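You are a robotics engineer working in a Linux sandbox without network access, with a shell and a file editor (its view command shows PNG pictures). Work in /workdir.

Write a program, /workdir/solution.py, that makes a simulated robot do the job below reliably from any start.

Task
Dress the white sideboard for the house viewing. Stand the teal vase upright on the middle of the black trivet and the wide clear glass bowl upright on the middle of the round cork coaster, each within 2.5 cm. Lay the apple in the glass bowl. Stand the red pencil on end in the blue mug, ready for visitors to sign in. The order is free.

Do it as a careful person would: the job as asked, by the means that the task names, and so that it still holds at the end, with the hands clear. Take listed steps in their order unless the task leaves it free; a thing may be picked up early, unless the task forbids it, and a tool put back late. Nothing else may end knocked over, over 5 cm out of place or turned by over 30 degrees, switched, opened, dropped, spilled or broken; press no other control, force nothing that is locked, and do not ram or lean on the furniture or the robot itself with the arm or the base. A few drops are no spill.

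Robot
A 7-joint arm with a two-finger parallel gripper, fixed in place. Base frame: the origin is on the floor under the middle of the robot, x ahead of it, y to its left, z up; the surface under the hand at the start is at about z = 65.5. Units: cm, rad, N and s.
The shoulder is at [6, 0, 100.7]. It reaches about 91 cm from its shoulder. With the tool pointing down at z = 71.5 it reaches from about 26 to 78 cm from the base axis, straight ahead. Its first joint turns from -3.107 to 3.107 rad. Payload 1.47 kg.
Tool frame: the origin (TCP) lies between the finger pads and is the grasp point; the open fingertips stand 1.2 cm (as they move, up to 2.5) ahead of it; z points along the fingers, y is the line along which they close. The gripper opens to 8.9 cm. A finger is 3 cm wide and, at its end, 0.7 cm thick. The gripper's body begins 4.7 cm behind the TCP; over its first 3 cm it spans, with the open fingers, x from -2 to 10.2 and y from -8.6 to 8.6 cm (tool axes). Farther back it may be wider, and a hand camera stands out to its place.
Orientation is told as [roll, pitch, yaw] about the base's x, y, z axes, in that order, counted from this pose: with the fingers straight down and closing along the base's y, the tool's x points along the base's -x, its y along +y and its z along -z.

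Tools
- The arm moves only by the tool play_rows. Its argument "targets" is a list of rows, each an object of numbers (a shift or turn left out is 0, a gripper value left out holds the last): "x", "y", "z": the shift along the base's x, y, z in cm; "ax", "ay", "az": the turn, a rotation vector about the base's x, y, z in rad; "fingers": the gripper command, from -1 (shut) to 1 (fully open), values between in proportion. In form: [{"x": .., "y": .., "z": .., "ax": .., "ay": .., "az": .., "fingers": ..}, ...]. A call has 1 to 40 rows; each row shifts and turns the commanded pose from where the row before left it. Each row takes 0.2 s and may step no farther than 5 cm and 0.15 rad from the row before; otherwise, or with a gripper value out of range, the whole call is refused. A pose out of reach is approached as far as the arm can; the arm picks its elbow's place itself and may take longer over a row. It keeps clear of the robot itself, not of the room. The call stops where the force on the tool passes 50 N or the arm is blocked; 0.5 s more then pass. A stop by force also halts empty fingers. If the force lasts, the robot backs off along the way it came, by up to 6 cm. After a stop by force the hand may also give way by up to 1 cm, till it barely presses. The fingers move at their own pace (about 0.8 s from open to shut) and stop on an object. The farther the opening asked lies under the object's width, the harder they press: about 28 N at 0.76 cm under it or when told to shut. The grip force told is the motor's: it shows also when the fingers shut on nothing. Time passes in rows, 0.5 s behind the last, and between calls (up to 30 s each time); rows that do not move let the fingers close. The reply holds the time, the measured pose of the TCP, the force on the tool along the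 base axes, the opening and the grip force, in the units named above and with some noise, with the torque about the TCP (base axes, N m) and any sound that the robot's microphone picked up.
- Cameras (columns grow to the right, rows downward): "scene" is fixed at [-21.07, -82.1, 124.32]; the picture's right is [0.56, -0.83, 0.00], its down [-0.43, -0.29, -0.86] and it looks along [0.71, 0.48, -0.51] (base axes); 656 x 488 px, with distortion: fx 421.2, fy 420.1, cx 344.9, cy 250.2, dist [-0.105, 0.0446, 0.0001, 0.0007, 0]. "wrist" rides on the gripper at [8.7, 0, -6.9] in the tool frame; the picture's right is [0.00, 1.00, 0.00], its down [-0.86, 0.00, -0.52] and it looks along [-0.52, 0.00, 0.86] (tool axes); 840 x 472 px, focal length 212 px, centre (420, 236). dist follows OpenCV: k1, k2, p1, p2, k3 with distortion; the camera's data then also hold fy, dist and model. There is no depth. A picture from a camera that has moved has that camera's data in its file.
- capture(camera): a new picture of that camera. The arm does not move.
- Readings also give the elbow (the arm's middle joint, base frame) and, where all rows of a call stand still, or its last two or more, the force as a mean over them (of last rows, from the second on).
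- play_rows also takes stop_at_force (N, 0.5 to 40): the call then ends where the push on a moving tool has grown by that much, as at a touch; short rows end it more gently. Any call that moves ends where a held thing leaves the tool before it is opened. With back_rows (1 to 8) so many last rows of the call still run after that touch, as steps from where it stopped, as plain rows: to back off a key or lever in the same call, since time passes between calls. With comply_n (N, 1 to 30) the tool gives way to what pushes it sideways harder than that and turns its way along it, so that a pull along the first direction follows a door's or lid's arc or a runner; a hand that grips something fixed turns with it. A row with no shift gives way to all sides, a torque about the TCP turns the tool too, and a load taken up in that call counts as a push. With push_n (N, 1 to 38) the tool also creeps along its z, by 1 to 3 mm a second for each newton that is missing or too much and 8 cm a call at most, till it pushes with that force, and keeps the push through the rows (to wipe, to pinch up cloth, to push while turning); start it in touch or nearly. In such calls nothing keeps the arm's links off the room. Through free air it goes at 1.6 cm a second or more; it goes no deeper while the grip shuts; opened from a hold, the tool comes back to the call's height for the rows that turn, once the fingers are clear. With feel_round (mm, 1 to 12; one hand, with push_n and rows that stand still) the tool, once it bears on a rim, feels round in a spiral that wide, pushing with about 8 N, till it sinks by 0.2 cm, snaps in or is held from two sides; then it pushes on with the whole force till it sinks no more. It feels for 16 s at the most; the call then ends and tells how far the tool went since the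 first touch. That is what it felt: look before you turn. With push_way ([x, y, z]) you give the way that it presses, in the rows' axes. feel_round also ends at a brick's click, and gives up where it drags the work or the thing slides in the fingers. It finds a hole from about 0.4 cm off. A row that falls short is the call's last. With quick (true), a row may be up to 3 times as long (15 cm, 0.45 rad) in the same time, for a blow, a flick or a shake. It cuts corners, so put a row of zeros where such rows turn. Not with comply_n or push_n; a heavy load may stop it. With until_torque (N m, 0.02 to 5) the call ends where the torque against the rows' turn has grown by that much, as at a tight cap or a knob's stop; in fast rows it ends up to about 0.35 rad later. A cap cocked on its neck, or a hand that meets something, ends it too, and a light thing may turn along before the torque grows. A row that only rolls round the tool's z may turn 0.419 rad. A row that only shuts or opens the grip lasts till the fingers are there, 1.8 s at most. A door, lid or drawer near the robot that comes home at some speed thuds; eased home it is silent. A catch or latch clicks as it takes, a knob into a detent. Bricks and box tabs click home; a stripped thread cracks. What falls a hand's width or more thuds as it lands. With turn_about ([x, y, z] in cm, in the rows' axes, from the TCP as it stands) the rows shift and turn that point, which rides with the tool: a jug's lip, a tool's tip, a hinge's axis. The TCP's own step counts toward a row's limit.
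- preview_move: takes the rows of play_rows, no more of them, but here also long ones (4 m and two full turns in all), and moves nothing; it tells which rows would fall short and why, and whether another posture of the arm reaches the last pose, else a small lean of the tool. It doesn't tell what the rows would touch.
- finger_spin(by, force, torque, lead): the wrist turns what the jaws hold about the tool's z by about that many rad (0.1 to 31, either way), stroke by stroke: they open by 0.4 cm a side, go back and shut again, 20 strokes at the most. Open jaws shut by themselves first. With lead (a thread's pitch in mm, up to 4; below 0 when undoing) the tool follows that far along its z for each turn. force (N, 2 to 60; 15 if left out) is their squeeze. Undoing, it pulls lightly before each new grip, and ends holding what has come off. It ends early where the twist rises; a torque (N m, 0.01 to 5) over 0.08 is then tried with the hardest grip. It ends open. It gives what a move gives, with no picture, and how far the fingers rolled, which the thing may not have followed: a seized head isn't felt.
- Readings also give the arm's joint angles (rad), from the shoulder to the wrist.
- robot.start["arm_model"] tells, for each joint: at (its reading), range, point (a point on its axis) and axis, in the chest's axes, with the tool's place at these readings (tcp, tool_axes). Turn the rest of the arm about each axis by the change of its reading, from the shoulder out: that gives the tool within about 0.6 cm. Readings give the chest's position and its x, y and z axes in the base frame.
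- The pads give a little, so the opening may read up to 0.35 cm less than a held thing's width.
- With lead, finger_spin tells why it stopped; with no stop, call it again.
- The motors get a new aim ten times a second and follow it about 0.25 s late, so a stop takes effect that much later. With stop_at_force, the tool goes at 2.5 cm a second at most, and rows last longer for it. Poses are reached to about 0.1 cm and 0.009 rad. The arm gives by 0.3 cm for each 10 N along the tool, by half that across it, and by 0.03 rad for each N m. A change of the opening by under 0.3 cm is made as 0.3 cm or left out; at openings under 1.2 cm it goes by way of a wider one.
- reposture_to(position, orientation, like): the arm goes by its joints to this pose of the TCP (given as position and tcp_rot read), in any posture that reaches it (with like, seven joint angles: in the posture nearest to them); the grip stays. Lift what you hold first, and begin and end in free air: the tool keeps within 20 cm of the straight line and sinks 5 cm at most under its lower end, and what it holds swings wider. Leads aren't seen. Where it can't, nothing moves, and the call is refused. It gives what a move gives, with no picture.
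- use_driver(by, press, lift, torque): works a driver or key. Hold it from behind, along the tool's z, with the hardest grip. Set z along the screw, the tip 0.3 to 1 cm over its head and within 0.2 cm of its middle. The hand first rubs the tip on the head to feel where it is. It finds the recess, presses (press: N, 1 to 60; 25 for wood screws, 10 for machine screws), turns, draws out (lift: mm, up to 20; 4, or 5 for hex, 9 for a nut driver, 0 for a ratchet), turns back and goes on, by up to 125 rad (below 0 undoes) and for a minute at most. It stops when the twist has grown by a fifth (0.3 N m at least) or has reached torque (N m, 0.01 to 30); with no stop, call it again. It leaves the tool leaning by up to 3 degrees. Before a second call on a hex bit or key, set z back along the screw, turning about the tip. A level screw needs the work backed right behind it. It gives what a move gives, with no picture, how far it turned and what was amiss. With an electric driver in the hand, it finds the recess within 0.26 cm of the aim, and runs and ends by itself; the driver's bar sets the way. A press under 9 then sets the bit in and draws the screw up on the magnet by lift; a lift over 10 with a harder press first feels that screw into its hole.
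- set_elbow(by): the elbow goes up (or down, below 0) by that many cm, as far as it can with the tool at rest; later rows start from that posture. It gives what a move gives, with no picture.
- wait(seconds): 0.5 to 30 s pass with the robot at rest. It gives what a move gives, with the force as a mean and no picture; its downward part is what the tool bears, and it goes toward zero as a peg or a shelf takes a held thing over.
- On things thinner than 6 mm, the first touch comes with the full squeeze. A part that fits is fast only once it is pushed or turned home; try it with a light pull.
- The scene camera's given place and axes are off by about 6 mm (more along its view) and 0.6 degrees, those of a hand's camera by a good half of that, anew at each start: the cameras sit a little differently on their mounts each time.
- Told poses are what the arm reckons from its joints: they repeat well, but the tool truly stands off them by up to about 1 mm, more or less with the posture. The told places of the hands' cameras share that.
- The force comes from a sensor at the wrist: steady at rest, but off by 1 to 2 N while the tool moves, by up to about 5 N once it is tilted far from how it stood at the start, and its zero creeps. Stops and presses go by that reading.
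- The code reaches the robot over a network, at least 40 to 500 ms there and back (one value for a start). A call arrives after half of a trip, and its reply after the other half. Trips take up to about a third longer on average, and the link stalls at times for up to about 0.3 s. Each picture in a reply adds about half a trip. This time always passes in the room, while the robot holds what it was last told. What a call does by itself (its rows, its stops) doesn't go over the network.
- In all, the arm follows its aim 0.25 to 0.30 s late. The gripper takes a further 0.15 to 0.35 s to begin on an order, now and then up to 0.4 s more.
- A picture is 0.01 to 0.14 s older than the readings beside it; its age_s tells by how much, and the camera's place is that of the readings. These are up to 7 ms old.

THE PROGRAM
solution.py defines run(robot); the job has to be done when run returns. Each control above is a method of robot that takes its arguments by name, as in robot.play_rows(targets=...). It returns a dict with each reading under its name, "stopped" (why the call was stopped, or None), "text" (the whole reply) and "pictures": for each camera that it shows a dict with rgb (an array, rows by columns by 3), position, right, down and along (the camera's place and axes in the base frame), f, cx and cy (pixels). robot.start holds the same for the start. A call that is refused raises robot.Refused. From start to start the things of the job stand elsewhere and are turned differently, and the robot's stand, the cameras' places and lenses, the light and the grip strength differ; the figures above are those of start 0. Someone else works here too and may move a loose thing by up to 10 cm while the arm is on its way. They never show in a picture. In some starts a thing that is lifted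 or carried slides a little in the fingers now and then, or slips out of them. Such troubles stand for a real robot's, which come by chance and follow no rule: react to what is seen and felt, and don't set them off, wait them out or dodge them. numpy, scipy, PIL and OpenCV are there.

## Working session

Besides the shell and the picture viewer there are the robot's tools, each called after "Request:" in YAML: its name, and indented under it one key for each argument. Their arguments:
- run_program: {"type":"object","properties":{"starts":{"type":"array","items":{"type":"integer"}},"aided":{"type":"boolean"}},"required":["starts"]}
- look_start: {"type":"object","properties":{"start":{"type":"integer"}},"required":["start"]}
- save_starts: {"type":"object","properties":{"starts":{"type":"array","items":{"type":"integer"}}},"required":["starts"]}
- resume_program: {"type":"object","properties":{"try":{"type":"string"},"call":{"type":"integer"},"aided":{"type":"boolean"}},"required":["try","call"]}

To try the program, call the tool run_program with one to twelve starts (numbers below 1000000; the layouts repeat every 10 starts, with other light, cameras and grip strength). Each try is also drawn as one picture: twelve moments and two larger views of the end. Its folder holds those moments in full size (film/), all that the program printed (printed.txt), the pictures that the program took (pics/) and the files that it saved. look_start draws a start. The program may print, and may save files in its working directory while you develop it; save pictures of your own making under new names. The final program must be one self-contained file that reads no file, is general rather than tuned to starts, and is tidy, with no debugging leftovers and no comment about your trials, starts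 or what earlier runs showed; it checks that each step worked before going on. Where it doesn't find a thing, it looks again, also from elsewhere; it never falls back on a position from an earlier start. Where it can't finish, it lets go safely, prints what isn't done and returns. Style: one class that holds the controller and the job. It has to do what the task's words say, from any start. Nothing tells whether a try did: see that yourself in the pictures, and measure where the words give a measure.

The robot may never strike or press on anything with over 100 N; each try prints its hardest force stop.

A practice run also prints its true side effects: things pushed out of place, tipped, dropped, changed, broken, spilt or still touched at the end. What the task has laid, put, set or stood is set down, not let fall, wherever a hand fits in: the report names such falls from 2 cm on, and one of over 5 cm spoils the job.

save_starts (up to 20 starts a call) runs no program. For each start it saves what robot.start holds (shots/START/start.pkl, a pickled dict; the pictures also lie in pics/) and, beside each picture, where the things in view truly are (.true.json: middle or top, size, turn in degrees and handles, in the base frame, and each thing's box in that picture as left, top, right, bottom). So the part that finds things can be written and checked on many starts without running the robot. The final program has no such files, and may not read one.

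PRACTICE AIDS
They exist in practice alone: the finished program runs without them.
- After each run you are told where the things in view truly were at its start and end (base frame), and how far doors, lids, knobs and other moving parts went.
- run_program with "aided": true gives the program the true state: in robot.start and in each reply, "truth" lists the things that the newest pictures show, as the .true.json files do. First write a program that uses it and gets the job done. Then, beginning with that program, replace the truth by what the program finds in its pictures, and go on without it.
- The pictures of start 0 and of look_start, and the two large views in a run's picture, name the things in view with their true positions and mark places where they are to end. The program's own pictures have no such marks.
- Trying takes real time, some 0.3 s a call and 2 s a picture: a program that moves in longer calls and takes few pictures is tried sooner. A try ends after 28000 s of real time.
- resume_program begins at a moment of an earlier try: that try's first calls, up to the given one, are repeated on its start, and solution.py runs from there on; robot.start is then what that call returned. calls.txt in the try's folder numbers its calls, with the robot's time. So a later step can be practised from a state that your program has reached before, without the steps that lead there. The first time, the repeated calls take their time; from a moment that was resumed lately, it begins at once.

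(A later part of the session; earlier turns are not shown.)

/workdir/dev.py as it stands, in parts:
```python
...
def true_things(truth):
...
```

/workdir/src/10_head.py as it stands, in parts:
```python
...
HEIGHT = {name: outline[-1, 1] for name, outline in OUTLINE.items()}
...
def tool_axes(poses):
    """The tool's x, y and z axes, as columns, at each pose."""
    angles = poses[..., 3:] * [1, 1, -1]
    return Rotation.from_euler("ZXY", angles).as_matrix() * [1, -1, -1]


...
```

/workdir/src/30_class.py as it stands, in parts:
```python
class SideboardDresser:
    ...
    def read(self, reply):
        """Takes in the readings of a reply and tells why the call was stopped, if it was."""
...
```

```bash
cd /workdir && cat src/40_see.py src/60_job.py
```

```text
    # ---- Seeing

    def view_of(self, picture):
        """A picture with its camera and the part of it that the hand leaves open."""
        view = SimpleNamespace(
            position=np.array(picture["position"]), focal=picture["f"],
            axes=np.array([picture["right"], picture["down"], picture["along"]]),
            centre=np.array([picture["cx"], picture["cy"]]) - 0.5, rgb=picture["rgb"].astype(np.float32))
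        hand = np.zeros(view.rgb.shape[:2], np.uint8)
        fingers, body = hand_boxes(self.opening)
        for box in fingers + body[:3]:
            corners = project(view, from_tool(self.pose, np.array(list(product(*box)))))
            cv2.fillConvexPoly(hand, cv2.convexHull(corners[corners[:, 0] > -1e4].astype(np.int32)), 1)
        view.open = 1.0 - cv2.dilate(hand, np.ones((15, 15), np.uint8)).astype(np.float32)
        return view

    def look(self):
        return self.view_of(self.robot.capture(camera="wrist")["pictures"]["wrist"])

    def find_top(self, views):
        """Fits the sideboard's top: a rectangle that is paler than what lies round it."""
        across = np.arange(-130.0, 131.0)
        grid = np.stack(np.meshgrid(across, across, [TOP_Z], indexing="ij"), axis=-1)[:, :, 0]
        maps = []
        for view in views:
            pixels = project(view, grid)
            pale = np.log(sample(cv2.GaussianBlur(view.rgb[..., 2], (0, 0), 1.2), pixels) + 10)
            seen = cv2.erode(sample(view.open, pixels), np.ones((3, 3))) > 0.99
            maps.append(np.dstack([pale, seen]).astype(np.float32))
        depth, length = TOP_HALF.astype(int)
        best = -np.inf
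        for bearing in np.radians(np.arange(-90, 90.1, 1.0)):
            axes = level(bearing + np.array([0, np.pi / 2]))[:, :2]
            places = (grid[130:, :, :2] @ axes + 130)[..., ::-1]
            rises = np.zeros((2,) + places.shape[:2], np.float32)
            for turned in (sample(both, places) for both in maps):
                rises += np.tanh(np.array(np.gradient(turned[..., 0])) / 0.06) * (turned[..., 1] > 0.99)
            long_side = cv2.boxFilter(rises[0], -1, (2 * length + 1, 1), normalize=False)
            short_side = cv2.boxFilter(rises[1], -1, (1, 2 * depth + 1), normalize=False)
            score = (np.roll(long_side, depth, 0) - np.roll(long_side, -depth, 0)
                     + np.roll(short_side, length, 1) - np.roll(short_side, -length, 1))[35:90, 70:190]
            if score.max() > best:
                best, middle = score.max(), np.add(np.unravel_index(score.argmax(), score.shape), (35, -60))
                self.top = SimpleNamespace(middle=middle @ axes, axes=axes, score=best)

    # ---- Choosing poses

    def headings(self, point):
        """The headings that the last joint allows over a point."""
        return self.bearing(point) + np.radians(np.arange(-165, 166, 15))

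    def viewpoint(self, spot, height):
        """A pose from which the camera looks down at a spot from this height over the top."""
        facing = np.arctan2(self.top.axes[0, 1], self.top.axes[0, 0])
        poses = np.array([(0, 0, 0, facing + turn, 0, pitch) for turn, pitch in
                          product((-0.9, -0.45, 0, 0.45, 0.9), np.arange(0.1, 1.3, 0.15))])
        tools = tool_axes(poses)
        sight = tools @ CAMERA_SIGHT
        poses[:, :3] = np.r_[spot[:2], TOP_Z] + sight * height / sight[:, 2:] - tools @ CAMERA_PLACE
        cost = self.effort(poses, FULL_OPENING, backs=(0.0,))
        return poses[np.argmin(cost + np.abs(poses[:, 5] - 0.6) + 0.3 * np.abs(poses[:, 3] - facing))]

    def grasps(self, name):
        """Ways to take a thing: the pose, what it costs in security, and the thing's foot and axis."""
        thing, ways = self.things[name], []

        def add(angles, point, in_tool, cost, foot=thing.foot, axis=thing.axis):
            pose = np.r_[0, 0, 0, angles]
            pose[:3] = point - tool_axes(pose) @ in_tool
            ways.append((pose, cost, foot, axis))

        if name == "pencil":
            for end, side, lean, length in product((0, 1), (-1, 1), np.arange(0, 0.61, 0.12), (14.0, 12.0)):
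                foot, axis = thing.foot + end * HEIGHT[name] * thing.axis, thing.axis * (1 - 2 * end)
                point = np.r_[(foot + length * axis)[:2], TOP_Z + 0.1]
                heading = self.bearing(point) + wrap(np.arctan2(*(-side * axis)[1::-1]) - self.bearing(point))
                add((heading, 0, side * lean), point, (-1.55 * side, 0, tip_reach(0.8)),
                    lean + max(0, 3 - self.inset(point)), foot, axis)
            return ways
        for heading, pitch in product(self.headings(thing.foot), np.arange(-0.6, 0.91, 0.15)):
            if name == "vase":
                add((heading, 0, pitch), thing.foot + 19.1 * thing.axis, (0, 0, tip_reach(4.0) - 1.5), pitch ** 2)
            elif name == "apple":
                add((heading, 0, pitch), thing.foot + 3.6 * thing.axis, (0, 0, tip_reach(7.3) - APPLE_BITE),
                    3 * pitch ** 2)
            else:
                for side in (-1, 1):
                    rim = thing.foot + HEIGHT[name] * UP + side * (4.95 - 0.2 * abs(pitch)) * level(heading + np.pi / 2)
                    bite = min(BOWL_BITE, 4.3 * np.cos(pitch) - 0.6)
                    corner = Rotation.from_euler("ZX", (heading, side * BOWL_SLOPE)).apply(
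                        [bite * np.tan(pitch) / 2 - np.copysign(1.55, pitch) * np.cos(pitch), 0, -bite])
                    add((heading, side * BOWL_SLOPE, pitch), rim + corner, (-np.copysign(1.55, pitch), 0, tip_reach(0.6)),
                        3 * pitch ** 2)
        return ways

    def held_as(self, name, pose, foot, axis):
        """A thing with its foot and axis told in the frame of the tool at this pose."""
        tool = tool_axes(pose)
        return SimpleNamespace(name=name, foot=(foot - pose[:3]) @ tool, axis=axis @ tool)

    def placings(self, load):
        """Poses that stand the load on its goal, and what each costs."""
        name, job = load.name, JOB[load.name]
        spot = self.things[job.goal].foot + job.rest * UP
        x, y, z = load.axis * [1, -1, -1]
        roll, pitch = np.arctan2(y, np.hypot(x, z)), np.arctan2(x, z)
        anchor, extra = load.foot, np.zeros(1)
        if name == "apple":
            roll, anchor, spot = 0.0, load.foot + 3.4 * load.axis, spot + 3.4 * UP
            pitches = np.arange(-0.6, 0.91, 0.1)
            extra = 6 * pitches ** 2
        elif name == "pencil":
            pitches = [pitch - np.sign(pitch) * PENCIL_LEAN]
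        else:
            pitches = [pitch]
        headings = self.headings(spot)
        poses = np.array([(0, 0, 0, heading, roll, pitch) for heading, pitch in product(headings, pitches)])
        poses[:, :3] = spot - tool_axes(poses) @ anchor
        if name == "apple":
            poses[:, 2] += 2.0
        return poses, np.tile(extra, len(headings)) + self.effort(poses, job.release, (name, job.goal))

    def best_grasp(self, name):
        """The grasp that is easiest both to take the thing and to put it down with, or None."""
        ways = self.grasps(name)
        poses = np.array([way[0] for way in ways])
        costs = np.array([way[1] for way in ways]) + self.effort(poses, JOB[name].opening, (name,))
        costs += 0.1 * np.abs(poses[:, 3] - self.pose[3])
        best, best_cost, known = None, np.inf, {}
        for index in np.argsort(costs):
            if costs[index] >= best_cost:
                break
            load = self.held_as(name, poses[index], *ways[index][2:])
            key = () if name == "apple" else tuple(load.axis.round(2))
            if key not in known:
                known[key] = self.placings(load)
            ends, end_costs = known[key]
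            cost = costs[index] + np.min(end_costs + 0.2 * np.abs(ends[:, 3] - poses[index, 3]))
            if cost < best_cost:
                best, best_cost = SimpleNamespace(pose=poses[index], load=load), cost
        return best

    # ---- The job

    def survey(self):
        """Looks along the whole sideboard and finds what stands on it."""
        views = []
        along = self.on_top(self.pose)[1]
        for offset in np.array([36.0, 0.0, -36.0]) * (1 if along > 0 else -1):
            if self.travel(self.viewpoint(self.top.middle + offset * self.top.axes[1], 42.0)):
                self.straighten_elbow()
            views.append(self.look())
        return views

    def holding(self):
        low, high = JOB[self.load.name].held
        return low < self.opening < high

    def come_to(self, name):
        """Brings the open hand round a thing, following it if it has been moved; gives the grasp or None."""
        job = JOB[name]
        self.grip(job.opening)
        for _ in range(4):
            grasp, planned = self.best_grasp(name), self.things[name].foot
            if grasp is None or not self.travel(moved(grasp.pose, HOVER)):
                return None
            for back in (HOVER, 4.5):
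                if not self.glide(moved(grasp.pose, back)) or not self.track(name, self.look()):
                    self.glide(moved(grasp.pose, HOVER))
                    return None
                shift = self.things[name].foot - planned
                if np.linalg.norm(shift) > 1.5:
                    self.glide(moved(grasp.pose, HOVER))
                    break
                grasp.pose[:3] += shift
                planned = self.things[name].foot
            else:
                return grasp
        return None

    def pick(self, name):
        """Takes a thing and lifts it a little; tells whether it is in the hand."""
        grasp = self.come_to(name)
        if grasp is None:
            return False
        self.glide(moved(grasp.pose, 4.5))
        if name == "pencil":
            self.feel(moved(grasp.pose, 0.7), 0.45, 5)
            if self.feel(moved(grasp.pose, -0.4), 0.08, 3):
                self.glide(moved(self.pose, up=0.15))
        elif self.feel(grasp.pose, 0.45, 5):
            self.glide(moved(grasp.pose, HOVER))
            return False
        self.grip(0.0)
        self.load = grasp.load
        if self.holding():
            self.glide(moved(self.pose, up=CARRY))
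        if self.holding():
            return True
        self.let_go()
        return False

    def let_go(self):
        """Opens the hand and draws it back."""
        name, self.load = self.load.name, None
        if name == "apple":
            self.grip(self.opening + 0.6)
            self.grip(6.2)
            self.glide(moved(self.pose, up=2.5))
        else:
            self.grip(JOB[name].release)
        self.glide(moved(self.pose, HOVER))

    def put(self, name):
        """Carries the load to its goal and sets it down there; tells whether it did."""
        job = JOB[name]
        rise = HEIGHT[job.goal] - job.rest + 2.0
        for _ in range(4):
            poses, costs = self.placings(self.load)
            costs += 0.2 * np.abs(poses[:, 3] - self.pose[3])
            pose, planned = poses[np.argmin(costs)], self.things[job.goal].foot
            if np.isinf(costs.min()) or not self.travel(moved(pose, up=rise)) or not self.holding():
                return False
            if not self.track(job.goal, self.look()):
                return False
            shift = self.things[job.goal].foot - planned
            if np.linalg.norm(shift) < 1.5:
                pose[:3] += shift
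                break
        self.glide(moved(pose, up=rise))
        if name == "pencil":
            self.feel(moved(pose, up=0.3), 0.45, 4)
        elif not self.feel(moved(pose, up=1.8 if name == "apple" else 1.0), 0.4, 4):
            self.feel(moved(pose, up=-2.0), 0.12, 3)
        self.note_load()
        self.let_go()
        return True

    def note_load(self):
        """Enters the load among the things, where the hand has it now."""
        tool = tool_axes(self.pose)
        self.things[self.load.name] = SimpleNamespace(
            foot=self.pose[:3] + tool @ self.load.foot, axis=tool @ self.load.axis)

    def work(self):
        first = self.view_of(self.robot.start["pictures"]["wrist"])
        self.find_top([first])
        views = self.survey()
        self.find_top([first] + views)
        self.find_all(views)
        for name in ("bowl", "apple", "pencil", "vase"):
            for _ in range(3):
                if self.pick(name):
                    if self.put(name):
                        self.track(name, self.look())
                        break
                    self.let_go()
                self.find_all(self.survey())
        self.find_all(self.survey())


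def run(robot):
    SideboardDresser(robot).work()
```

```bash
cd /workdir && cat dev.py geo.py t_plan.py; ls runs
```

```text
# ======== development wrapper ========
import pickle, time
np.set_printoptions(precision=2, suppress=True, linewidth=200)
TRUE = {"teal vase": "vase", "trivet": "trivet", "glass candle bowl": "bowl", "coaster": "coaster", "apple": "apple",
        "pencil": "pencil", "mug": "mug", "candle tin": "tin", "small dish": "dish"}

def true_things(truth):
    out = {}
    for t in truth or []:
        n = TRUE.get(t["name"])
        if not n or (n in out and "top" in t): continue
        axis = UP.copy()
        if "top" in t:
            foot = np.array(t["top"]) - HEIGHT[n] * UP
        else:
            foot = np.r_[t["centre"][:2], t["foot_top_z"][0]]
            if n == "mug":
                d = np.array(t["handles"][0]) - t["centre"]; d[2] = 0
                foot -= 1.9 * unit(d)
            if n == "pencil":
                dz = max(t["foot_top_z"][1] - t["foot_top_z"][0] - 0.8, 0) / 17.2
                axis = level(np.radians(float(t["yaw"])))
                if dz > 0.1: axis = axis * np.sqrt(max(1 - dz * dz, 0)) + dz * UP
                foot = np.array(t["centre"]) - 8.6 * axis
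        out[n] = SimpleNamespace(foot=foot, axis=axis, raw=t)
    return out

class Spy:
    def __init__(s, robot):
        s.r, s.start, s.Refused, s.n, s.truth, s.last = robot, robot.start, robot.Refused, 0, robot.start.get("truth"), robot.start
    def __getattr__(s, k):
        def f(**a):
            s.n += 1
            r = getattr(s.r, k)(**a)
            if k == "capture": s.truth = r.get("truth")
            elif k != "preview_move":
                s.last = r
                snd = [l for l in r["text"].split("\n") if not l.startswith(("time_s", "position", "tcp_rot", "ft_force", "mean force", "wrist_torque", "gripper_width", "grasp_force", "joint", "elbow", "chest"))]
                snd = [l for l in snd if l != r["stopped"]]
                if r["stopped"] or snd: print("   !", s.n, k, r["time_s"], (r["stopped"] or "").replace("the force on the tool changed by as much as was asked", "touch").split(";")[0], snd, r["position"], r["ft_force"], r["gripper_width"])
            return r
        return f

class Dev(SideboardDresser):
    def __init__(s, robot):
        s.log = []; s.seen = {}
        super().__init__(Spy(robot))
    def view_of(s, picture):
        v = super().view_of(picture)
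        v.truth = true_things(s.robot.truth)
        s.log.append(dict(picture={k: x for k, x in picture.items() if k != "rgb"}, rgb=cv2.imencode(".png", picture["rgb"])[1], pose=s.pose.copy(), opening=s.opening, truth=s.robot.truth,
                          load=s.load, top=s.top, call=s.robot.n, things=dict(s.things)))
        for n, t in v.truth.items():
            if n in s.seen and np.linalg.norm(t.foot - s.seen[n].foot) > 0.25 or (s.load and s.load.name == n):
                extra = ""
                if s.load and s.load.name == n:
                    extra = "in hand centre %s expected %s" % ((np.array(t.raw["centre"]) - s.pose[:3]) @ tool_axes(s.pose), s.load.foot + s.load.axis * HEIGHT[n] / 2)
                print("   * pic", len(s.log) - 1, "call", s.robot.n, n, t.raw.get("centre", t.raw.get("top")), "tilt", t.raw.get("tilt"), "z", t.raw.get("foot_top_z"), extra)
            s.seen[n] = t
        return v
    if USE_TRUTH:
        def glide(s, goal):
            r = super().glide(goal)
            if s.load: s.look()
            return r
        def find_all(s, views):
            for v in views: s.things.update(v.truth)
        def track(s, name, view):
            s.things.update({n: t for n, t in view.truth.items() if not (s.load and s.load.name == n)})
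            return name in s.things

def traced(name):
    f = getattr(Dev, name)
    def g(s, *a, **k):
        t = time.time(); r = f(s, *a, **k)
        show = lambda x: x if isinstance(x, (str, float, int, np.ndarray, bool, np.bool_, type(None))) else x.pose if hasattr(x, "pose") else x.foot if hasattr(x, "foot") else type(x).__name__
        if name == "glide" and r: return r
        if name == "route" and r is not None: print("  route", r[:-1, :3].round(0).tolist(), r[-1], "%.1fs" % (time.time() - t)); return r
        print("  " * (name not in ("pick", "put")) + name, *[show(x) for x in a], "->", show(r), "| call", s.robot.n, *(("at", s.pose, "w", s.opening, "F", s.force, "q", s.joints) if name in ("pick", "put", "feel", "glide") else ("w", s.opening) if name == "grip" else ()))
        return r
    setattr(Dev, name, g)
for _n in TRACE: traced(_n)

def run(robot):
    d = Dev(robot)
    try: d.work()
    finally:
        for e in d.log:
            for k in ("load", "top"): e[k] = e[k] and vars(e[k])
            e["things"] = {n: vars(t) for n, t in e["things"].items()}
        print("." * 2100)
        pickle.dump(d.log, open("log.pkl", "wb"))
import numpy as np, cv2
def proj(c,P):
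    P=np.asarray(P,float); d=P-c['position']; z=d@c['along']; x=d@c['right']/z; y=d@c['down']/z
    if c.get('dist') is not None:
        k1,k2,p1,p2,k3=c['dist']; r2=x*x+y*y; g=1+k1*r2+k2*r2*r2+k3*r2**3
        x,y=x*g+2*p1*x*y+p2*(r2+2*x*x),y*g+p1*(r2+2*y*y)+2*p2*x*y
    return np.stack([c['cx']+c['f']*x,c['cy']+c.get('fy',c['f'])*y],-1)
def plane(c,o,u,v,ur,vr,s=24,grid=True):
    U,V=np.meshgrid(np.arange(ur[0],ur[1],1/s),np.arange(vr[1],vr[0],-1/s))
    m=proj(c,o+U[...,None]*u+V[...,None]*v).astype(np.float32)
    im=cv2.remap(c['rgb'],m[...,0],m[...,1],cv2.INTER_CUBIC)
    if grid:
        g=im.copy()
        for a in range(int(ur[0]),int(ur[1])+1):
            cv2.line(g,(int((a-ur[0])*s),0),(int((a-ur[0])*s),9999),(255,0,0) if a%5==0 else (0,255,0),1)
        for a in range(int(vr[0]),int(vr[1])+1):
            cv2.line(g,(0,int((vr[1]-a)*s)),(9999,int((vr[1]-a)*s)),(255,0,0) if a%5==0 else (0,255,0),1)
        im=cv2.addWeighted(im,0.7,g,0.3,0)
    return im
import pickle,glob,types,time,sys,json
exec(open('solution.py').read())
for s in range(10):
    d=pickle.load(open(f'shots/{s}/start.pkl','rb'))
    j=SideboardDresser(types.SimpleNamespace(start=d))
    v=j.view_of(d['pictures']['wrist']); j.find_top([v])
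    for k in (s+10,s):
        for c in ('scene','wrist'): j.things.update(true_things(json.load(open(f'shots/{k}/pics/000_{c}.true.json'))['things']))
    print('---',s,list(j.things))
    for o in (36,0,-36):
        p=j.viewpoint(j.top.middle+o*j.top.axes[1],42); r=j.route(p); print(' view',p,r is not None,end=''); j.pose=p
    print()
    for n in ('bowl','apple','pencil','vase'):
        if JOB[n].goal not in j.things: continue
        t=time.time(); g=j.best_grasp(n)
        if g is None: print(n,None); continue
        j.pose=moved(g.pose,up=CARRY); j.load=g.load; j.opening=np.mean(JOB[n].held)
        P,c=j.placings(g.load); c+=0.2*np.abs(P[:,3]-j.pose[3]); p=P[np.argmin(c)]
        r=j.route(moved(p,up=HEIGHT[JOB[n].goal]-JOB[n].rest+2))
        print(' ',n,g.pose,j.effort(g.pose[None],JOB[n].opening,(n,)),p,round(c.min(),2),None if r is None else (len(r),round(r[1,2]-g.pose[2],1)),round(time.time()-t,1))
        j.pose=p; j.note_load(); j.load=None; j.pose=moved(p,HOVER)
002_start2
003_start4
004_start0
004_start2
005_start1
006_start1
006_start3
006_start4
006_start5
006_start6
006_start7
006_start8
006_start9
```

```bash
cd /workdir && ls runs/006_start5; cut -c1-260 runs/006_start5/printed.txt | grep -v '^\.\.\.\.' | head -120
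```

```text
calls.txt
film
film.png
log.pkl
pics
printed.txt
solution.py
  route [[36.0, 14.0, 100.0], [52.0, 18.0, 97.0]] [51.97 18.22 97.07  0.77  0.    0.55] 0.2s
  route [[52.0, 18.0, 97.0], [27.0, 44.0, 97.0]] [26.96 44.11 97.07  0.77  0.    0.55] 0.0s
  route [[27.0, 44.0, 97.0], [2.0, 70.0, 97.0]] [ 1.96 70.01 97.07  0.77  0.    0.55] 0.0s
  grip 4.0 -> None | call 13 w 4.01
  best_grasp bowl -> [ 4.6  80.84 73.6   1.53  0.28  0.6 ] | call 13
  route [[2.0, 70.0, 97.0], [7.0, 75.0, 82.0]] [ 6.84 74.53 82.32  1.53  0.28  0.6 ] 0.0s
  feel [ 4.6  80.84 73.6   1.53  0.28  0.6 ] 0.45 5 -> False | call 21 at [ 4.61 80.88 73.75  1.53  0.28  0.6 ] w 4.01 F [0.1 0.8 0.2] q [ 1.29  1.3   0.47  1.03 -0.32  0.29  0.13]
  grip 0.0 -> None | call 22 w 0.89
   * pic 6 call 24 bowl [9.2, 81.2, 72.6] tilt 1 z [68.5, 76.7] in hand centre [-1.03  5.46  2.43] expected [-1.11  5.74  2.44]
pick bowl -> True | call 24 at [ 4.64 80.87 76.59  1.53  0.28  0.6 ] w 0.89 F [ 0.3  0.5 -3. ] q [ 1.28  1.23  0.48  1.07 -0.31  0.32  0.14]
  route [[5.0, 81.0, 77.0], [9.0, 63.0, 76.0]] [ 9.19 62.65 76.2   1.44  0.28  0.6 ] 0.1s
   * pic 7 call 25 bowl [9.2, 81.3, 72.6] tilt 1 z [68.5, 76.7] in hand centre [-0.94  5.46  2.49] expected [-1.11  5.74  2.44]
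   * pic 8 call 27 bowl [13.8, 62.5, 72.1] tilt 1 z [68.0, 76.3] in hand centre [-1.16  5.49  2.58] expected [-1.11  5.74  2.44]
   * pic 9 call 29 bowl [13.7, 62.7, 72.0] tilt 1 z [67.9, 76.1] in hand centre [-1.09  5.54  2.57] expected [-1.11  5.74  2.44]
   * pic 10 call 30 bowl [13.7, 62.7, 72.0] tilt 1 z [67.9, 76.1] in hand centre [-1.09  5.54  2.57] expected [-1.11  5.74  2.44]
   * pic 11 call 32 bowl [13.9, 62.6, 72.1] tilt 1 z [68.0, 76.2] in hand centre [-1.08  5.55  2.51] expected [-1.11  5.74  2.44]
  feel [ 9.19 62.65 75.2   1.44  0.28  0.6 ] 0.4 4 -> False | call 33 at [ 9.1  62.6  75.11  1.44  0.28  0.61] w 0.89 F [ 0.   0.5 -2.5] q [ 1.07  0.76  0.37  2.07 -0.33 -0.24  0.27]
   ! 34 play_rows 53.7 stopped in row 10: touch [] [9.12, 62.64, 74.28] [0.2, 0.5, -2.3] 0.89
  feel [ 9.19 62.65 72.2   1.44  0.28  0.6 ] 0.12 3 -> True | call 34 at [ 9.12 62.64 74.28  1.44  0.28  0.61] w 0.89 F [ 0.2  0.5 -2.3] q [ 1.09  0.78  0.35  2.06 -0.33 -0.26  0.26]
  grip 3.0 -> None | call 35 w 3.05
put bowl -> True | call 36 at [10.75 56.03 82.91  1.44  0.28  0.6 ] w 3.05 F [0.2 0.6 0.1] q [ 0.68  0.47  0.68  2.35 -0.43 -0.16  0.31]
   * pic 12 call 37 bowl [13.7, 62.7, 70.1] tilt 0 z [66.1, 74.1] 
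  grip 8.9 -> None | call 38 w 8.88
  best_grasp apple -> [ 5.3  49.1  70.55  1.32  0.    0.  ] | call 38
  route [[11.0, 56.0, 83.0], [5.0, 49.0, 82.0]] [ 5.3  49.1  81.55  1.32  0.    0.  ] 0.0s
  feel [ 5.3  49.1  70.55  1.32  0.    0.  ] 0.45 5 -> False | call 46 at [ 5.32 49.1  70.53  1.32 -0.    0.  ] w 8.88 F [ 0.3 -0.3  0. ] q [ 1.07  0.63  0.49  2.12 -0.59  0.52  0.69]
  grip 0.0 -> None | call 47 w 6.96
   * pic 15 call 49 apple [5.3, 49.1, 71.7] tilt 0 z [68.4, 75.0] in hand centre [-0.01 -0.08  1.81] expected [-0.   0.   1.8]
pick apple -> True | call 49 at [ 5.37 49.08 73.51  1.32 -0.    0.  ] w 6.96 F [ 0.4  0.  -2.2] q [ 1.03  0.56  0.55  2.14 -0.53  0.58  0.64]
  route [[5.0, 49.0, 81.0], [10.0, 56.0, 81.0], [14.0, 63.0, 83.0]] [13.7  62.7  83.1   1.19  0.   -0.  ] 0.3s
   * pic 16 call 51 apple [5.3, 49.1, 78.3] tilt 0 z [75.0, 81.6] in hand centre [-0.06 -0.08  2.25] expected [-0.   0.   1.8]
   * pic 17 call 53 apple [9.5, 55.8, 78.3] tilt 0 z [75.0, 81.6] in hand centre [-0.04 -0.01  2.22] expected [-0.   0.   1.8]
   * pic 18 call 55 apple [13.5, 62.6, 80.8] tilt 0 z [77.5, 84.1] in hand centre [-0.14 -0.09  2.23] expected [-0.   0.   1.8]
   * pic 19 call 57 apple [13.7, 62.7, 80.9] tilt 0 z [77.6, 84.2] in hand centre [-0.04 -0.07  2.24] expected [-0.   0.   1.8]
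   * pic 20 call 58 apple [13.7, 62.7, 80.9] tilt 0 z [77.6, 84.2] in hand centre [-0.04 -0.07  2.24] expected [-0.   0.   1.8]
   * pic 21 call 60 apple [13.6, 62.6, 80.9] tilt 1 z [77.6, 84.2] in hand centre [-0.04 -0.04  2.2 ] expected [-0.   0.   1.8]
  feel [13.7  62.7  75.65  1.19  0.   -0.  ] 0.4 4 -> False | call 61 at [13.62 62.72 75.71  1.19 -0.    0.  ] w 6.84 F [ 0.2  0.2 -1.7] q [ 1.09  0.87  0.48  1.47 -0.47  0.91  0.52]
   ! 62 play_rows 92.0 stopped in row 9: touch [] [13.65, 62.71, 75.01] [0.6, -0.2, -1.5] 6.84
  feel [13.7  62.7  71.85  1.19  0.   -0.  ] 0.12 3 -> True | call 62 at [13.65 62.71 75.01  1.19  0.    0.  ] w 6.84 F [ 0.6 -0.2 -1.5] q [ 1.09  0.89  0.47  1.48 -0.47  0.89  0.52]
  grip 7.4399999999999995 -> None | call 63 w 7.39
  grip 6.2 -> None | call 64 w 6.19
put apple -> True | call 66 at [13.71 62.68 88.52  1.18  0.    0.  ] w 6.19 F [0.2 0.  0.1] q [ 1.06  0.69  0.54  1.4  -0.37  1.15  0.47]
   * pic 22 call 67 apple [13.7, 62.7, 69.9] tilt 4 z [66.2, 73.5] 
  grip 3.5 -> None | call 68 w 3.53
  best_grasp pencil -> [12.71 45.97 68.42  0.77  0.    0.24] | call 68
  route [[14.0, 63.0, 88.0], [11.0, 44.0, 79.0]] [10.82 44.15 79.11  0.77  0.    0.24] 0.0s
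  feel [12.59 45.85 69.1   0.77  0.    0.24] 0.45 5 -> False | call 76 at [12.64 45.81 69.12  0.77 -0.    0.24] w 3.53 F [ 0.1 -0.1  0.1] q [ 1.24  0.53  0.12  2.3  -1.07  0.22  1.6 ]
   ! 77 play_rows 114.1 stopped in row 14: touch [] [12.79, 46.08, 68.14] [0.1, 0.0, 0.5] 3.53
  feel [12.77 46.03 68.03  0.77  0.    0.24] 0.08 3 -> True | call 77 at [12.79 46.08 68.14  0.76 -0.    0.24] w 3.53 F [0.1 0.  0.5] q [ 1.26  0.57  0.1   2.27 -1.09  0.21  1.63]
  grip 0.0 -> None | call 79 w 0.67
   * pic 25 call 81 pencil [14.5, 47.7, 69.0] tilt 24 z [68.4, 69.5] in hand centre [ 1.76 -0.01  2.84] expected [ 1.82 -0.    3.04]
pick pencil -> True | call 81 at [12.78 46.05 71.34  0.76 -0.    0.24] w 0.67 F [ 0.4  0.2 -0.2] q [ 1.19  0.47  0.19  2.32 -0.97  0.27  1.51]
  route [[13.0, 46.0, 87.0], [17.0, 56.0, 87.0], [39.0, 55.0, 88.0]] [39.41 54.87 88.38 -0.8  -0.   -1.13] 1.1s
   * pic 26 call 83 pencil [14.3, 47.6, 83.8] tilt 28 z [80.7, 87.0] in hand centre [ 1.29 -0.07  3.95] expected [ 1.82 -0.    3.04]
   * pic 27 call 85 pencil [17.7, 56.3, 83.2] tilt 43 z [77.6, 88.9] in hand centre [ 1.24 -0.06  3.97] expected [ 1.82 -0.    3.04]
   * pic 28 call 87 pencil [37.2, 57.2, 85.6] tilt 97 z [77.0, 94.2] in hand centre [1.16 0.02 4.16] expected [ 1.82 -0.    3.04]
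   * pic 29 call 89 pencil [37.1, 57.2, 85.6] tilt 97 z [77.0, 94.2] in hand centre [ 1.17 -0.04  4.18] expected [ 1.82 -0.    3.04]
   * pic 30 call 90 pencil [37.1, 57.2, 85.6] tilt 97 z [77.0, 94.2] in hand centre [ 1.17 -0.04  4.18] expected [ 1.82 -0.    3.04]
   * pic 31 call 92 pencil [37.1, 57.3, 85.5] tilt 98 z [76.9, 94.1] in hand centre [ 1.14 -0.01  4.19] expected [ 1.82 -0.    3.04]
   ! 93 play_rows 138.8 stopped in row 9: touch [] [39.38, 54.96, 85.36] [0.5, 1.0, 0.3] 0.65
  feel [39.41 54.87 78.18 -0.8  -0.   -1.13] 0.45 4 -> True | call 93 at [39.38 54.96 85.36 -0.81 -0.01 -1.13] w 0.65 F [0.5 1.  0.3] q [0.34 0.9  0.52 1.47 0.83 1.11 1.02]
  grip 3.0 -> None | call 94 w 3.0
put pencil -> True | call 95 at [46.27 47.66 90.12 -0.81 -0.01 -1.13] w 3.0 F [0.4 1.  0.3] q [0.21 0.85 0.48 1.38 0.77 1.33 1.06]
   * pic 32 call 96 pencil [29.2, 68.2, 65.9] tilt 144 z [65.3, 66.4] 
  grip 8.0 -> None | call 97 w 7.97
  best_grasp vase -> [73.02 27.34 85.51 -0.14  0.    0.3 ] | call 97
  route [[46.0, 48.0, 90.0], [53.0, 32.0, 93.0], [70.0, 28.0, 96.0]] [69.8  27.79 96.02 -0.14  0.    0.3 ] 0.1s
  feel [73.02 27.34 85.51 -0.14  0.    0.3 ] 0.45 5 -> False | call 106 at [73.08 27.32 85.52 -0.14  0.    0.3 ] w 7.97 F [-0.1 -0.2  0. ] q [ 0.36  0.82  0.1   1.24 -0.31  0.84  0.74]
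  grip 0.0 -> None | call 107 w 4.27
   * pic 35 call 109 vase [73.2, 27.3, 78.9] tilt 0 z [68.4, 89.4] in hand centre [-2.66 -0.05  9.13] expected [-2.54 -0.    9.17]
pick vase -> True | call 109 at [73.02 27.29 88.41 -0.14 -0.    0.3 ] w 4.27 F [ 0.2 -0.3 -4.2] q [ 0.36  0.79  0.1   1.21 -0.3   0.9   0.73]
  route [[73.0, 27.0, 90.0], [45.0, 17.0, 90.0]] [44.62 16.83 89.31 -0.12  0.    0.3 ] 0.3s
   * pic 36 call 111 vase [73.3, 27.3, 81.0] tilt 0 z [70.5, 91.5] in hand centre [-2.58 -0.06  9.15] expected [-2.54 -0.    9.17]
   * pic 37 call 113 vase [44.8, 16.9, 80.8] tilt 0 z [70.3, 91.3] in hand centre [-2.62 -0.11  9.22] expected [-2.54 -0.    9.17]
   * pic 38 call 115 vase [44.9, 16.9, 79.7] tilt 0 z [69.2, 90.2] in hand centre [-2.6  -0.09  9.23] expected [-2.54 -0.    9.17]
   * pic 39 call 116 vase [44.9, 16.9, 79.7] tilt 0 z [69.2, 90.3] in hand centre [-2.6  -0.09  9.23] expected [-2.54 -0.    9.17]
   * pic 40 call 118 vase [44.9, 16.8, 79.7] tilt 0 z [69.2, 90.2] in hand centre [-2.6  -0.09  9.26] expected [-2.54 -0.    9.17]
  feel [44.62 16.83 88.31 -0.12 -0.    0.3 ] 0.4 4 -> False | call 119 at [44.6  16.84 88.34 -0.12  0.01  0.3 ] w 4.27 F [ 0.3 -0.1 -4.3] q [ 0.33 -0.18  0.13  2.58 -0.29  0.5   0.81]
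   ! 120 play_rows 176.6 stopped in row 11: touch [] [44.61, 16.91, 87.41] [0.4, 0.0, -2.8] 4.27
  feel [44.62 16.83 85.31 -0.12 -0.    0.3 ] 0.12 3 -> True | call 120 at [44.61 16.91 87.41 -0.12  0.    0.3 ] w 4.27 F [ 0.4  0.  -2.8] q [ 0.32 -0.16  0.14  2.59 -0.32  0.47  0.84]
  grip 7.0 -> None | call 121 w 7.01
put vase -> True | call 122 at [41.28 17.28 97.9  -0.12  0.    0.3 ] w 7.01 F [ 0.2 -0.3  0.1] q [ 0.39 -0.45  0.13  2.51 -0.16  0.84  0.73]
   * pic 41 call 123 vase [44.9, 17.0, 77.8] tilt 0 z [67.3, 88.3] 
  route [[41.0, 17.0, 98.0], [52.0, 18.0, 97.0]] [52.35 18.41 97.07  0.79  0.    0.55] 0.1s
  route [[52.0, 18.0, 97.0], [27.0, 44.0, 97.0]] [26.9  43.87 97.07  0.79  0.    0.55] 0.1s
  route [[27.0, 44.0, 97.0], [1.0, 69.0, 97.0]] [ 1.44 69.32 97.07  0.79  0.    0.55] 0.1s
```

```bash
cd /workdir && for s in 1 3 4 6 7 8 9; do echo "== $s"; grep -E 'heard|left the tool|^pick.*False|^put.*False|glide' runs/006_start$s/printed.txt | cut -c1-200; done
```

```text
== 1
== 3
== 4
  glide [ 72.89 -13.36  96.02   0.9    0.     0.3 ] -> False | call 98 at [68.16 -9.56 92.78  0.69  0.01  0.5 ] w 7.96 F [-0.1  0.1  0. ] q [-0.18  1.26 -1.13  0.41 -1.62 -1.53  1.92]
pick vase -> False | call 98 at [68.16 -9.56 92.78  0.69  0.01  0.5 ] w 7.96 F [-0.1  0.1  0. ] q [-0.18  1.26 -1.13  0.41 -1.62 -1.53  1.92]
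== 6
== 7
== 8
== 9
```

```bash
cd /workdir && cat > logs.py <<'EOF'
import pickle,cv2,numpy as np,glob
def load(p):
    L=pickle.load(open(p,'rb'))
    for e in L:
        e['picture']['rgb']=cv2.imdecode(e['rgb'],1)
    return L
def sheet(ims,cols,path,scale=1):
    ims=[cv2.resize(i,None,fx=scale,fy=scale,interpolation=cv2.INTER_AREA if scale<1 else cv2.INTER_CUBIC) for i in ims]
    while len(ims)%cols: ims.append(np.zeros_like(ims[0]))
    cv2.imwrite(path,np.vstack([np.hstack(ims[i:i+cols]) for i in range(0,len(ims),cols)])[...,::-1])
EOF
python3 - <<'EOF'
from logs import *
ims=[]
for s in (5,1,3,4,6,7,8,9):
    L=load(f'runs/006_start{s}/log.pkl')
    idx=[i for i,e in enumerate(L) if e['load'] and e['load']['name']=='pencil']
    for i in ([idx[0],idx[-2]] if s in (5,1) else [idx[-2]]):
        im=L[i]['picture']['rgb'][:,270:570].copy()
        cv2.putText(im,f'{s}/{i}',(5,20),0,0.6,(255,255,0),2); ims.append(im)
        print(s,i,L[i]['load'],L[i]['pose'].round(2))
sheet(ims,5,'viz/a.png',1.2)
EOF
```

```text
5 25 {'name': 'pencil', 'foot': array([ 1.01773665e+01, -4.33731265e-15,  5.08769679e+00]), 'axis': array([-9.71337975e-01,  4.97697618e-17, -2.37702626e-01])} [12.78 46.05 71.34  0.76 -0.    0.24]
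5 30 {'name': 'pencil', 'foot': array([ 1.01773665e+01, -4.33731265e-15,  5.08769679e+00]), 'axis': array([-9.71337975e-01,  4.97697618e-17, -2.37702626e-01])} [39.35 54.81 88.44 -0.8   0.   -1.13]
1 25 {'name': 'pencil', 'foot': array([-1.23852346e+01, -7.45861209e-16,  3.90479498e+00]), 'axis': array([ 9.92808636e-01,  8.96986371e-17, -1.19712207e-01])} [33.86 24.71 71.26  0.82 -0.   -0.12]
1 30 {'name': 'pencil', 'foot': array([-1.23852346e+01, -7.45861209e-16,  3.90479498e+00]), 'axis': array([ 9.92808636e-01,  8.96986371e-17, -1.19712207e-01])} [ 66.39 -25.85  89.99   0.12  -0.     1.25]
3 31 {'name': 'pencil', 'foot': array([1.04500000e+01, 4.31426970e-15, 2.22666667e+00]), 'axis': array([-1.0000000e+00, -3.2490782e-16,  0.0000000e+00])} [62.97 37.44 87.69  2.41  0.   -1.37]
4 30 {'name': 'pencil', 'foot': array([-1.01773665e+01,  2.19724584e-15,  5.08769679e+00]), 'axis': array([ 9.71337975e-01,  9.13873476e-17, -2.37702626e-01])} [ 7.939e+01  5.810e+00  8.836e+01  8.000e-02 -0.000e+00  1.130e+00]
6 30 {'name': 'pencil', 'foot': array([-1.10064627e+01, -5.50019002e-15,  8.72547665e+00]), 'axis': array([ 8.86994923e-01,  5.88121879e-16, -4.61779176e-01])} [66.65  0.74 91.07  1.32  0.    0.89]
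7 30 {'name': 'pencil', 'foot': array([-1.03996173e+01,  1.19500182e-15,  3.66537056e+00]), 'axis': array([ 9.92808636e-01, -4.97899625e-17, -1.19712207e-01])} [66.74  7.34 87.93  1.44  0.    1.25]
8 30 {'name': 'pencil', 'foot': array([1.03996173e+01, 3.03939736e-15, 3.66537056e+00]), 'axis': array([-9.92808636e-01, -2.28766822e-16, -1.19712207e-01])} [51.35 44.85 88.09 -1.05 -0.   -1.25]
9 31 {'name': 'pencil', 'foot': array([-1.21200424e+01,  1.30109212e-15,  5.56310204e+00]), 'axis': array([ 9.71337975e-01, -4.45666104e-17, -2.37702626e-01])} [ 6.578e+01 -1.812e+01  9.031e+01  7.500e-01  1.000e-02  1.130e+00]
```

View /workdir/viz/a.png

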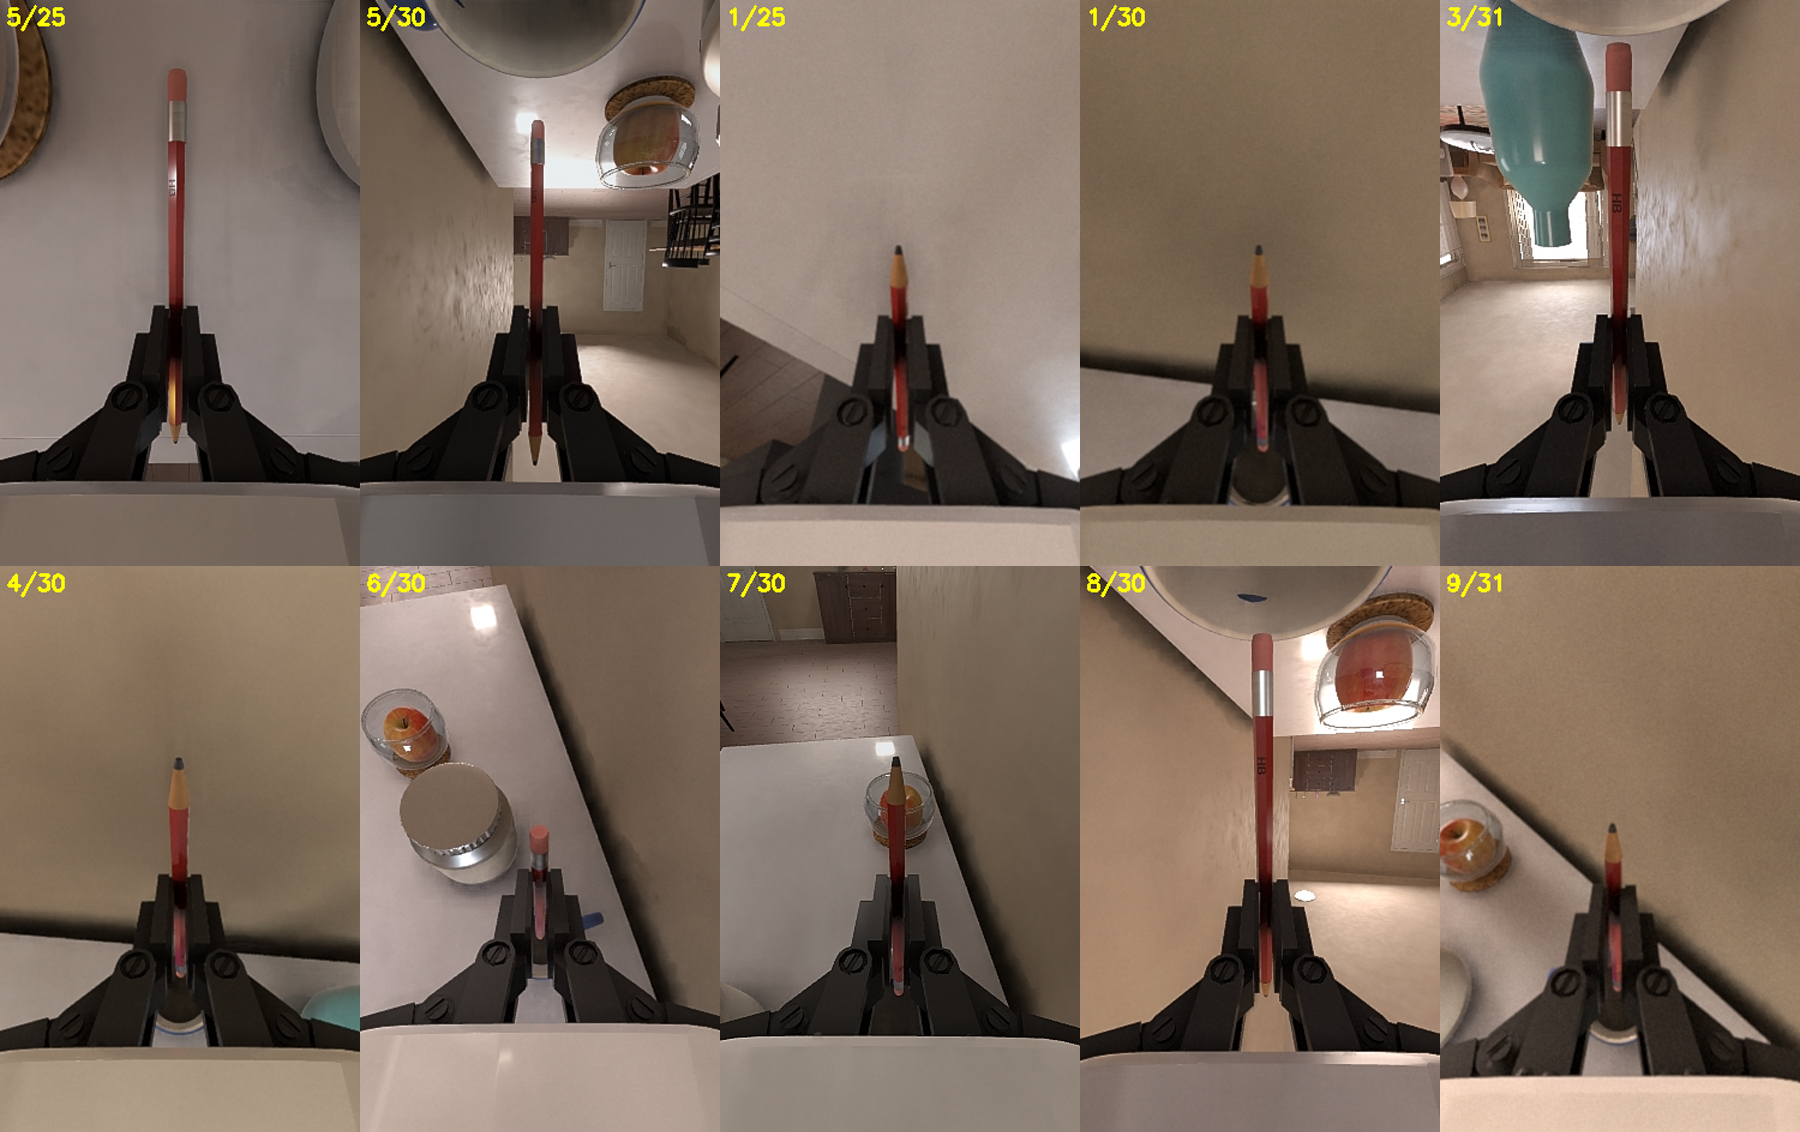

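```bash
cd /workdir && cat > events.py <<'EOF'
import sys,pickle,glob,numpy as np
exec(open('src/10_head.py').read()); src=open('dev.py').read(); exec(src[src.index('TRUE ='):src.index('class Spy')])
np.set_printoptions(precision=1,suppress=True)
for p in sorted(sum([glob.glob(f'runs/{a}/log.pkl') for a in sys.argv[1:]],[])):
    L=pickle.load(open(p,'rb')); seen={}; held=None; out=[]
    for i,e in enumerate(L):
        T=true_things(e['truth']); ld=e['load'] and e['load']['name']
        if not ld: held=None
        for n,t in T.items():
            c=np.array(t.raw.get('centre',t.raw.get('top')))
            if n==ld:
                h=(c-e['pose'][:3])@tool_axes(e['pose'])
                if held is None: held=e['load']['foot']+e['load']['axis']*HEIGHT[n]/2
                if np.linalg.norm(h-held)>0.4: out.append(f" pic{i} call{e['call']} {n} slid {h-held} tilt {t.raw.get('tilt')} z {t.raw.get('foot_top_z')} w {e['opening']}")
                held=h; seen[n]=(c,True)
            else:
                if n in seen and not seen[n][1] and np.linalg.norm(c-seen[n][0])>0.8 and 'top' not in t.raw or (n in seen and n in('trivet','coaster') and np.linalg.norm((c-seen[n][0])[:2])>0.8): out.append(f" pic{i} call{e['call']} {n} MOVED {c-seen[n][0]} tcp-dist {np.linalg.norm(e['pose'][:3]-c):.0f}")
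                seen[n]=(c,False)
    print(p,len(L)); print('\n'.join(out)) if out else 0
EOF
python3 events.py '004_*' '006_*'
```

```text
runs/004_start0/log.pkl 23
 pic3 call12 trivet MOVED [ 0.   0.  -0.9] tcp-dist 32
 pic6 call26 bowl slid [ 0.2 -0.2 -0.4] tilt 5 z [67.8, 77.2] w 0.88
 pic11 call54 bowl MOVED [-1.6  1.6  0. ] tcp-dist 16
 pic12 call59 trivet MOVED [ 0.   0.  -0.9] tcp-dist 34
 pic15 call77 trivet MOVED [ 0.   0.  -0.9] tcp-dist 35
runs/004_start2/log.pkl 28
 pic11 call54 bowl MOVED [ 0.   0.  10.6] tcp-dist 5
 pic12 call60 bowl MOVED [  2.2  -1.6 -10.6] tcp-dist 26
 pic12 call60 apple MOVED [  2.3  -1.6 -10.6] tcp-dist 26
 pic14 call76 pencil MOVED [1.1 0.8 0. ] tcp-dist 35
 pic15 call80 trivet MOVED [ 0.   0.  -0.9] tcp-dist 41
 pic19 call103 trivet MOVED [ 0.   0.  -0.9] tcp-dist 34
runs/006_start1/log.pkl 45
 pic2 call8 trivet MOVED [ 0.   0.  -0.9] tcp-dist 39
 pic27 call83 trivet MOVED [ 0.   0.  -0.9] tcp-dist 33
runs/006_start3/log.pkl 46
 pic2 call8 trivet MOVED [ 0.   0.  -0.9] tcp-dist 35
 pic18 call56 trivet MOVED [ 0.   0.  -0.9] tcp-dist 43
 pic24 call76 trivet MOVED [ 0.   0.  -0.9] tcp-dist 26
runs/006_start4/log.pkl 48
 pic2 call8 trivet MOVED [ 0.   0.  -0.9] tcp-dist 39
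 pic23 call71 trivet MOVED [ 0.   0.  -0.9] tcp-dist 27
 pic32 call95 trivet MOVED [ 0.   0.  -0.9] tcp-dist 36
 pic36 call114 trivet MOVED [ 0.   0.  -0.9] tcp-dist 43
runs/006_start5/log.pkl 45
 pic16 call51 apple slid [-0.1 -0.   0.4] tilt 0 z [75.0, 81.6] w 6.84
 pic24 call74 trivet MOVED [ 0.   0.  -0.9] tcp-dist 44
 pic26 call83 pencil slid [-0.5 -0.1  1.1] tilt 28 z [80.7, 87.0] w 0.65
 pic28 call87 trivet MOVED [ 0.   0.  -0.9] tcp-dist 44
runs/006_start6/log.pkl 45
 pic13 call42 trivet MOVED [ 0.   0.  -0.9] tcp-dist 45
 pic23 call72 trivet MOVED [ 0.   0.  -0.9] tcp-dist 28
runs/006_start7/log.pkl 45
 pic1 call5 trivet MOVED [ 0.   0.  -0.9] tcp-dist 33
 pic32 call94 trivet MOVED [ 0.   0.  -0.9] tcp-dist 38
runs/006_start8/log.pkl 45
 pic13 call42 trivet MOVED [ 0.   0.  -0.9] tcp-dist 41
 pic23 call73 trivet MOVED [ 0.   0.  -0.9] tcp-dist 22
runs/006_start9/log.pkl 46
 pic2 call8 trivet MOVED [ 0.   0.  -0.9] tcp-dist 45
 pic26 call83 trivet MOVED [ 0.   0.  -0.9] tcp-dist 45
 pic28 call87 trivet MOVED [ 0.   0.  -0.9] tcp-dist 31
```

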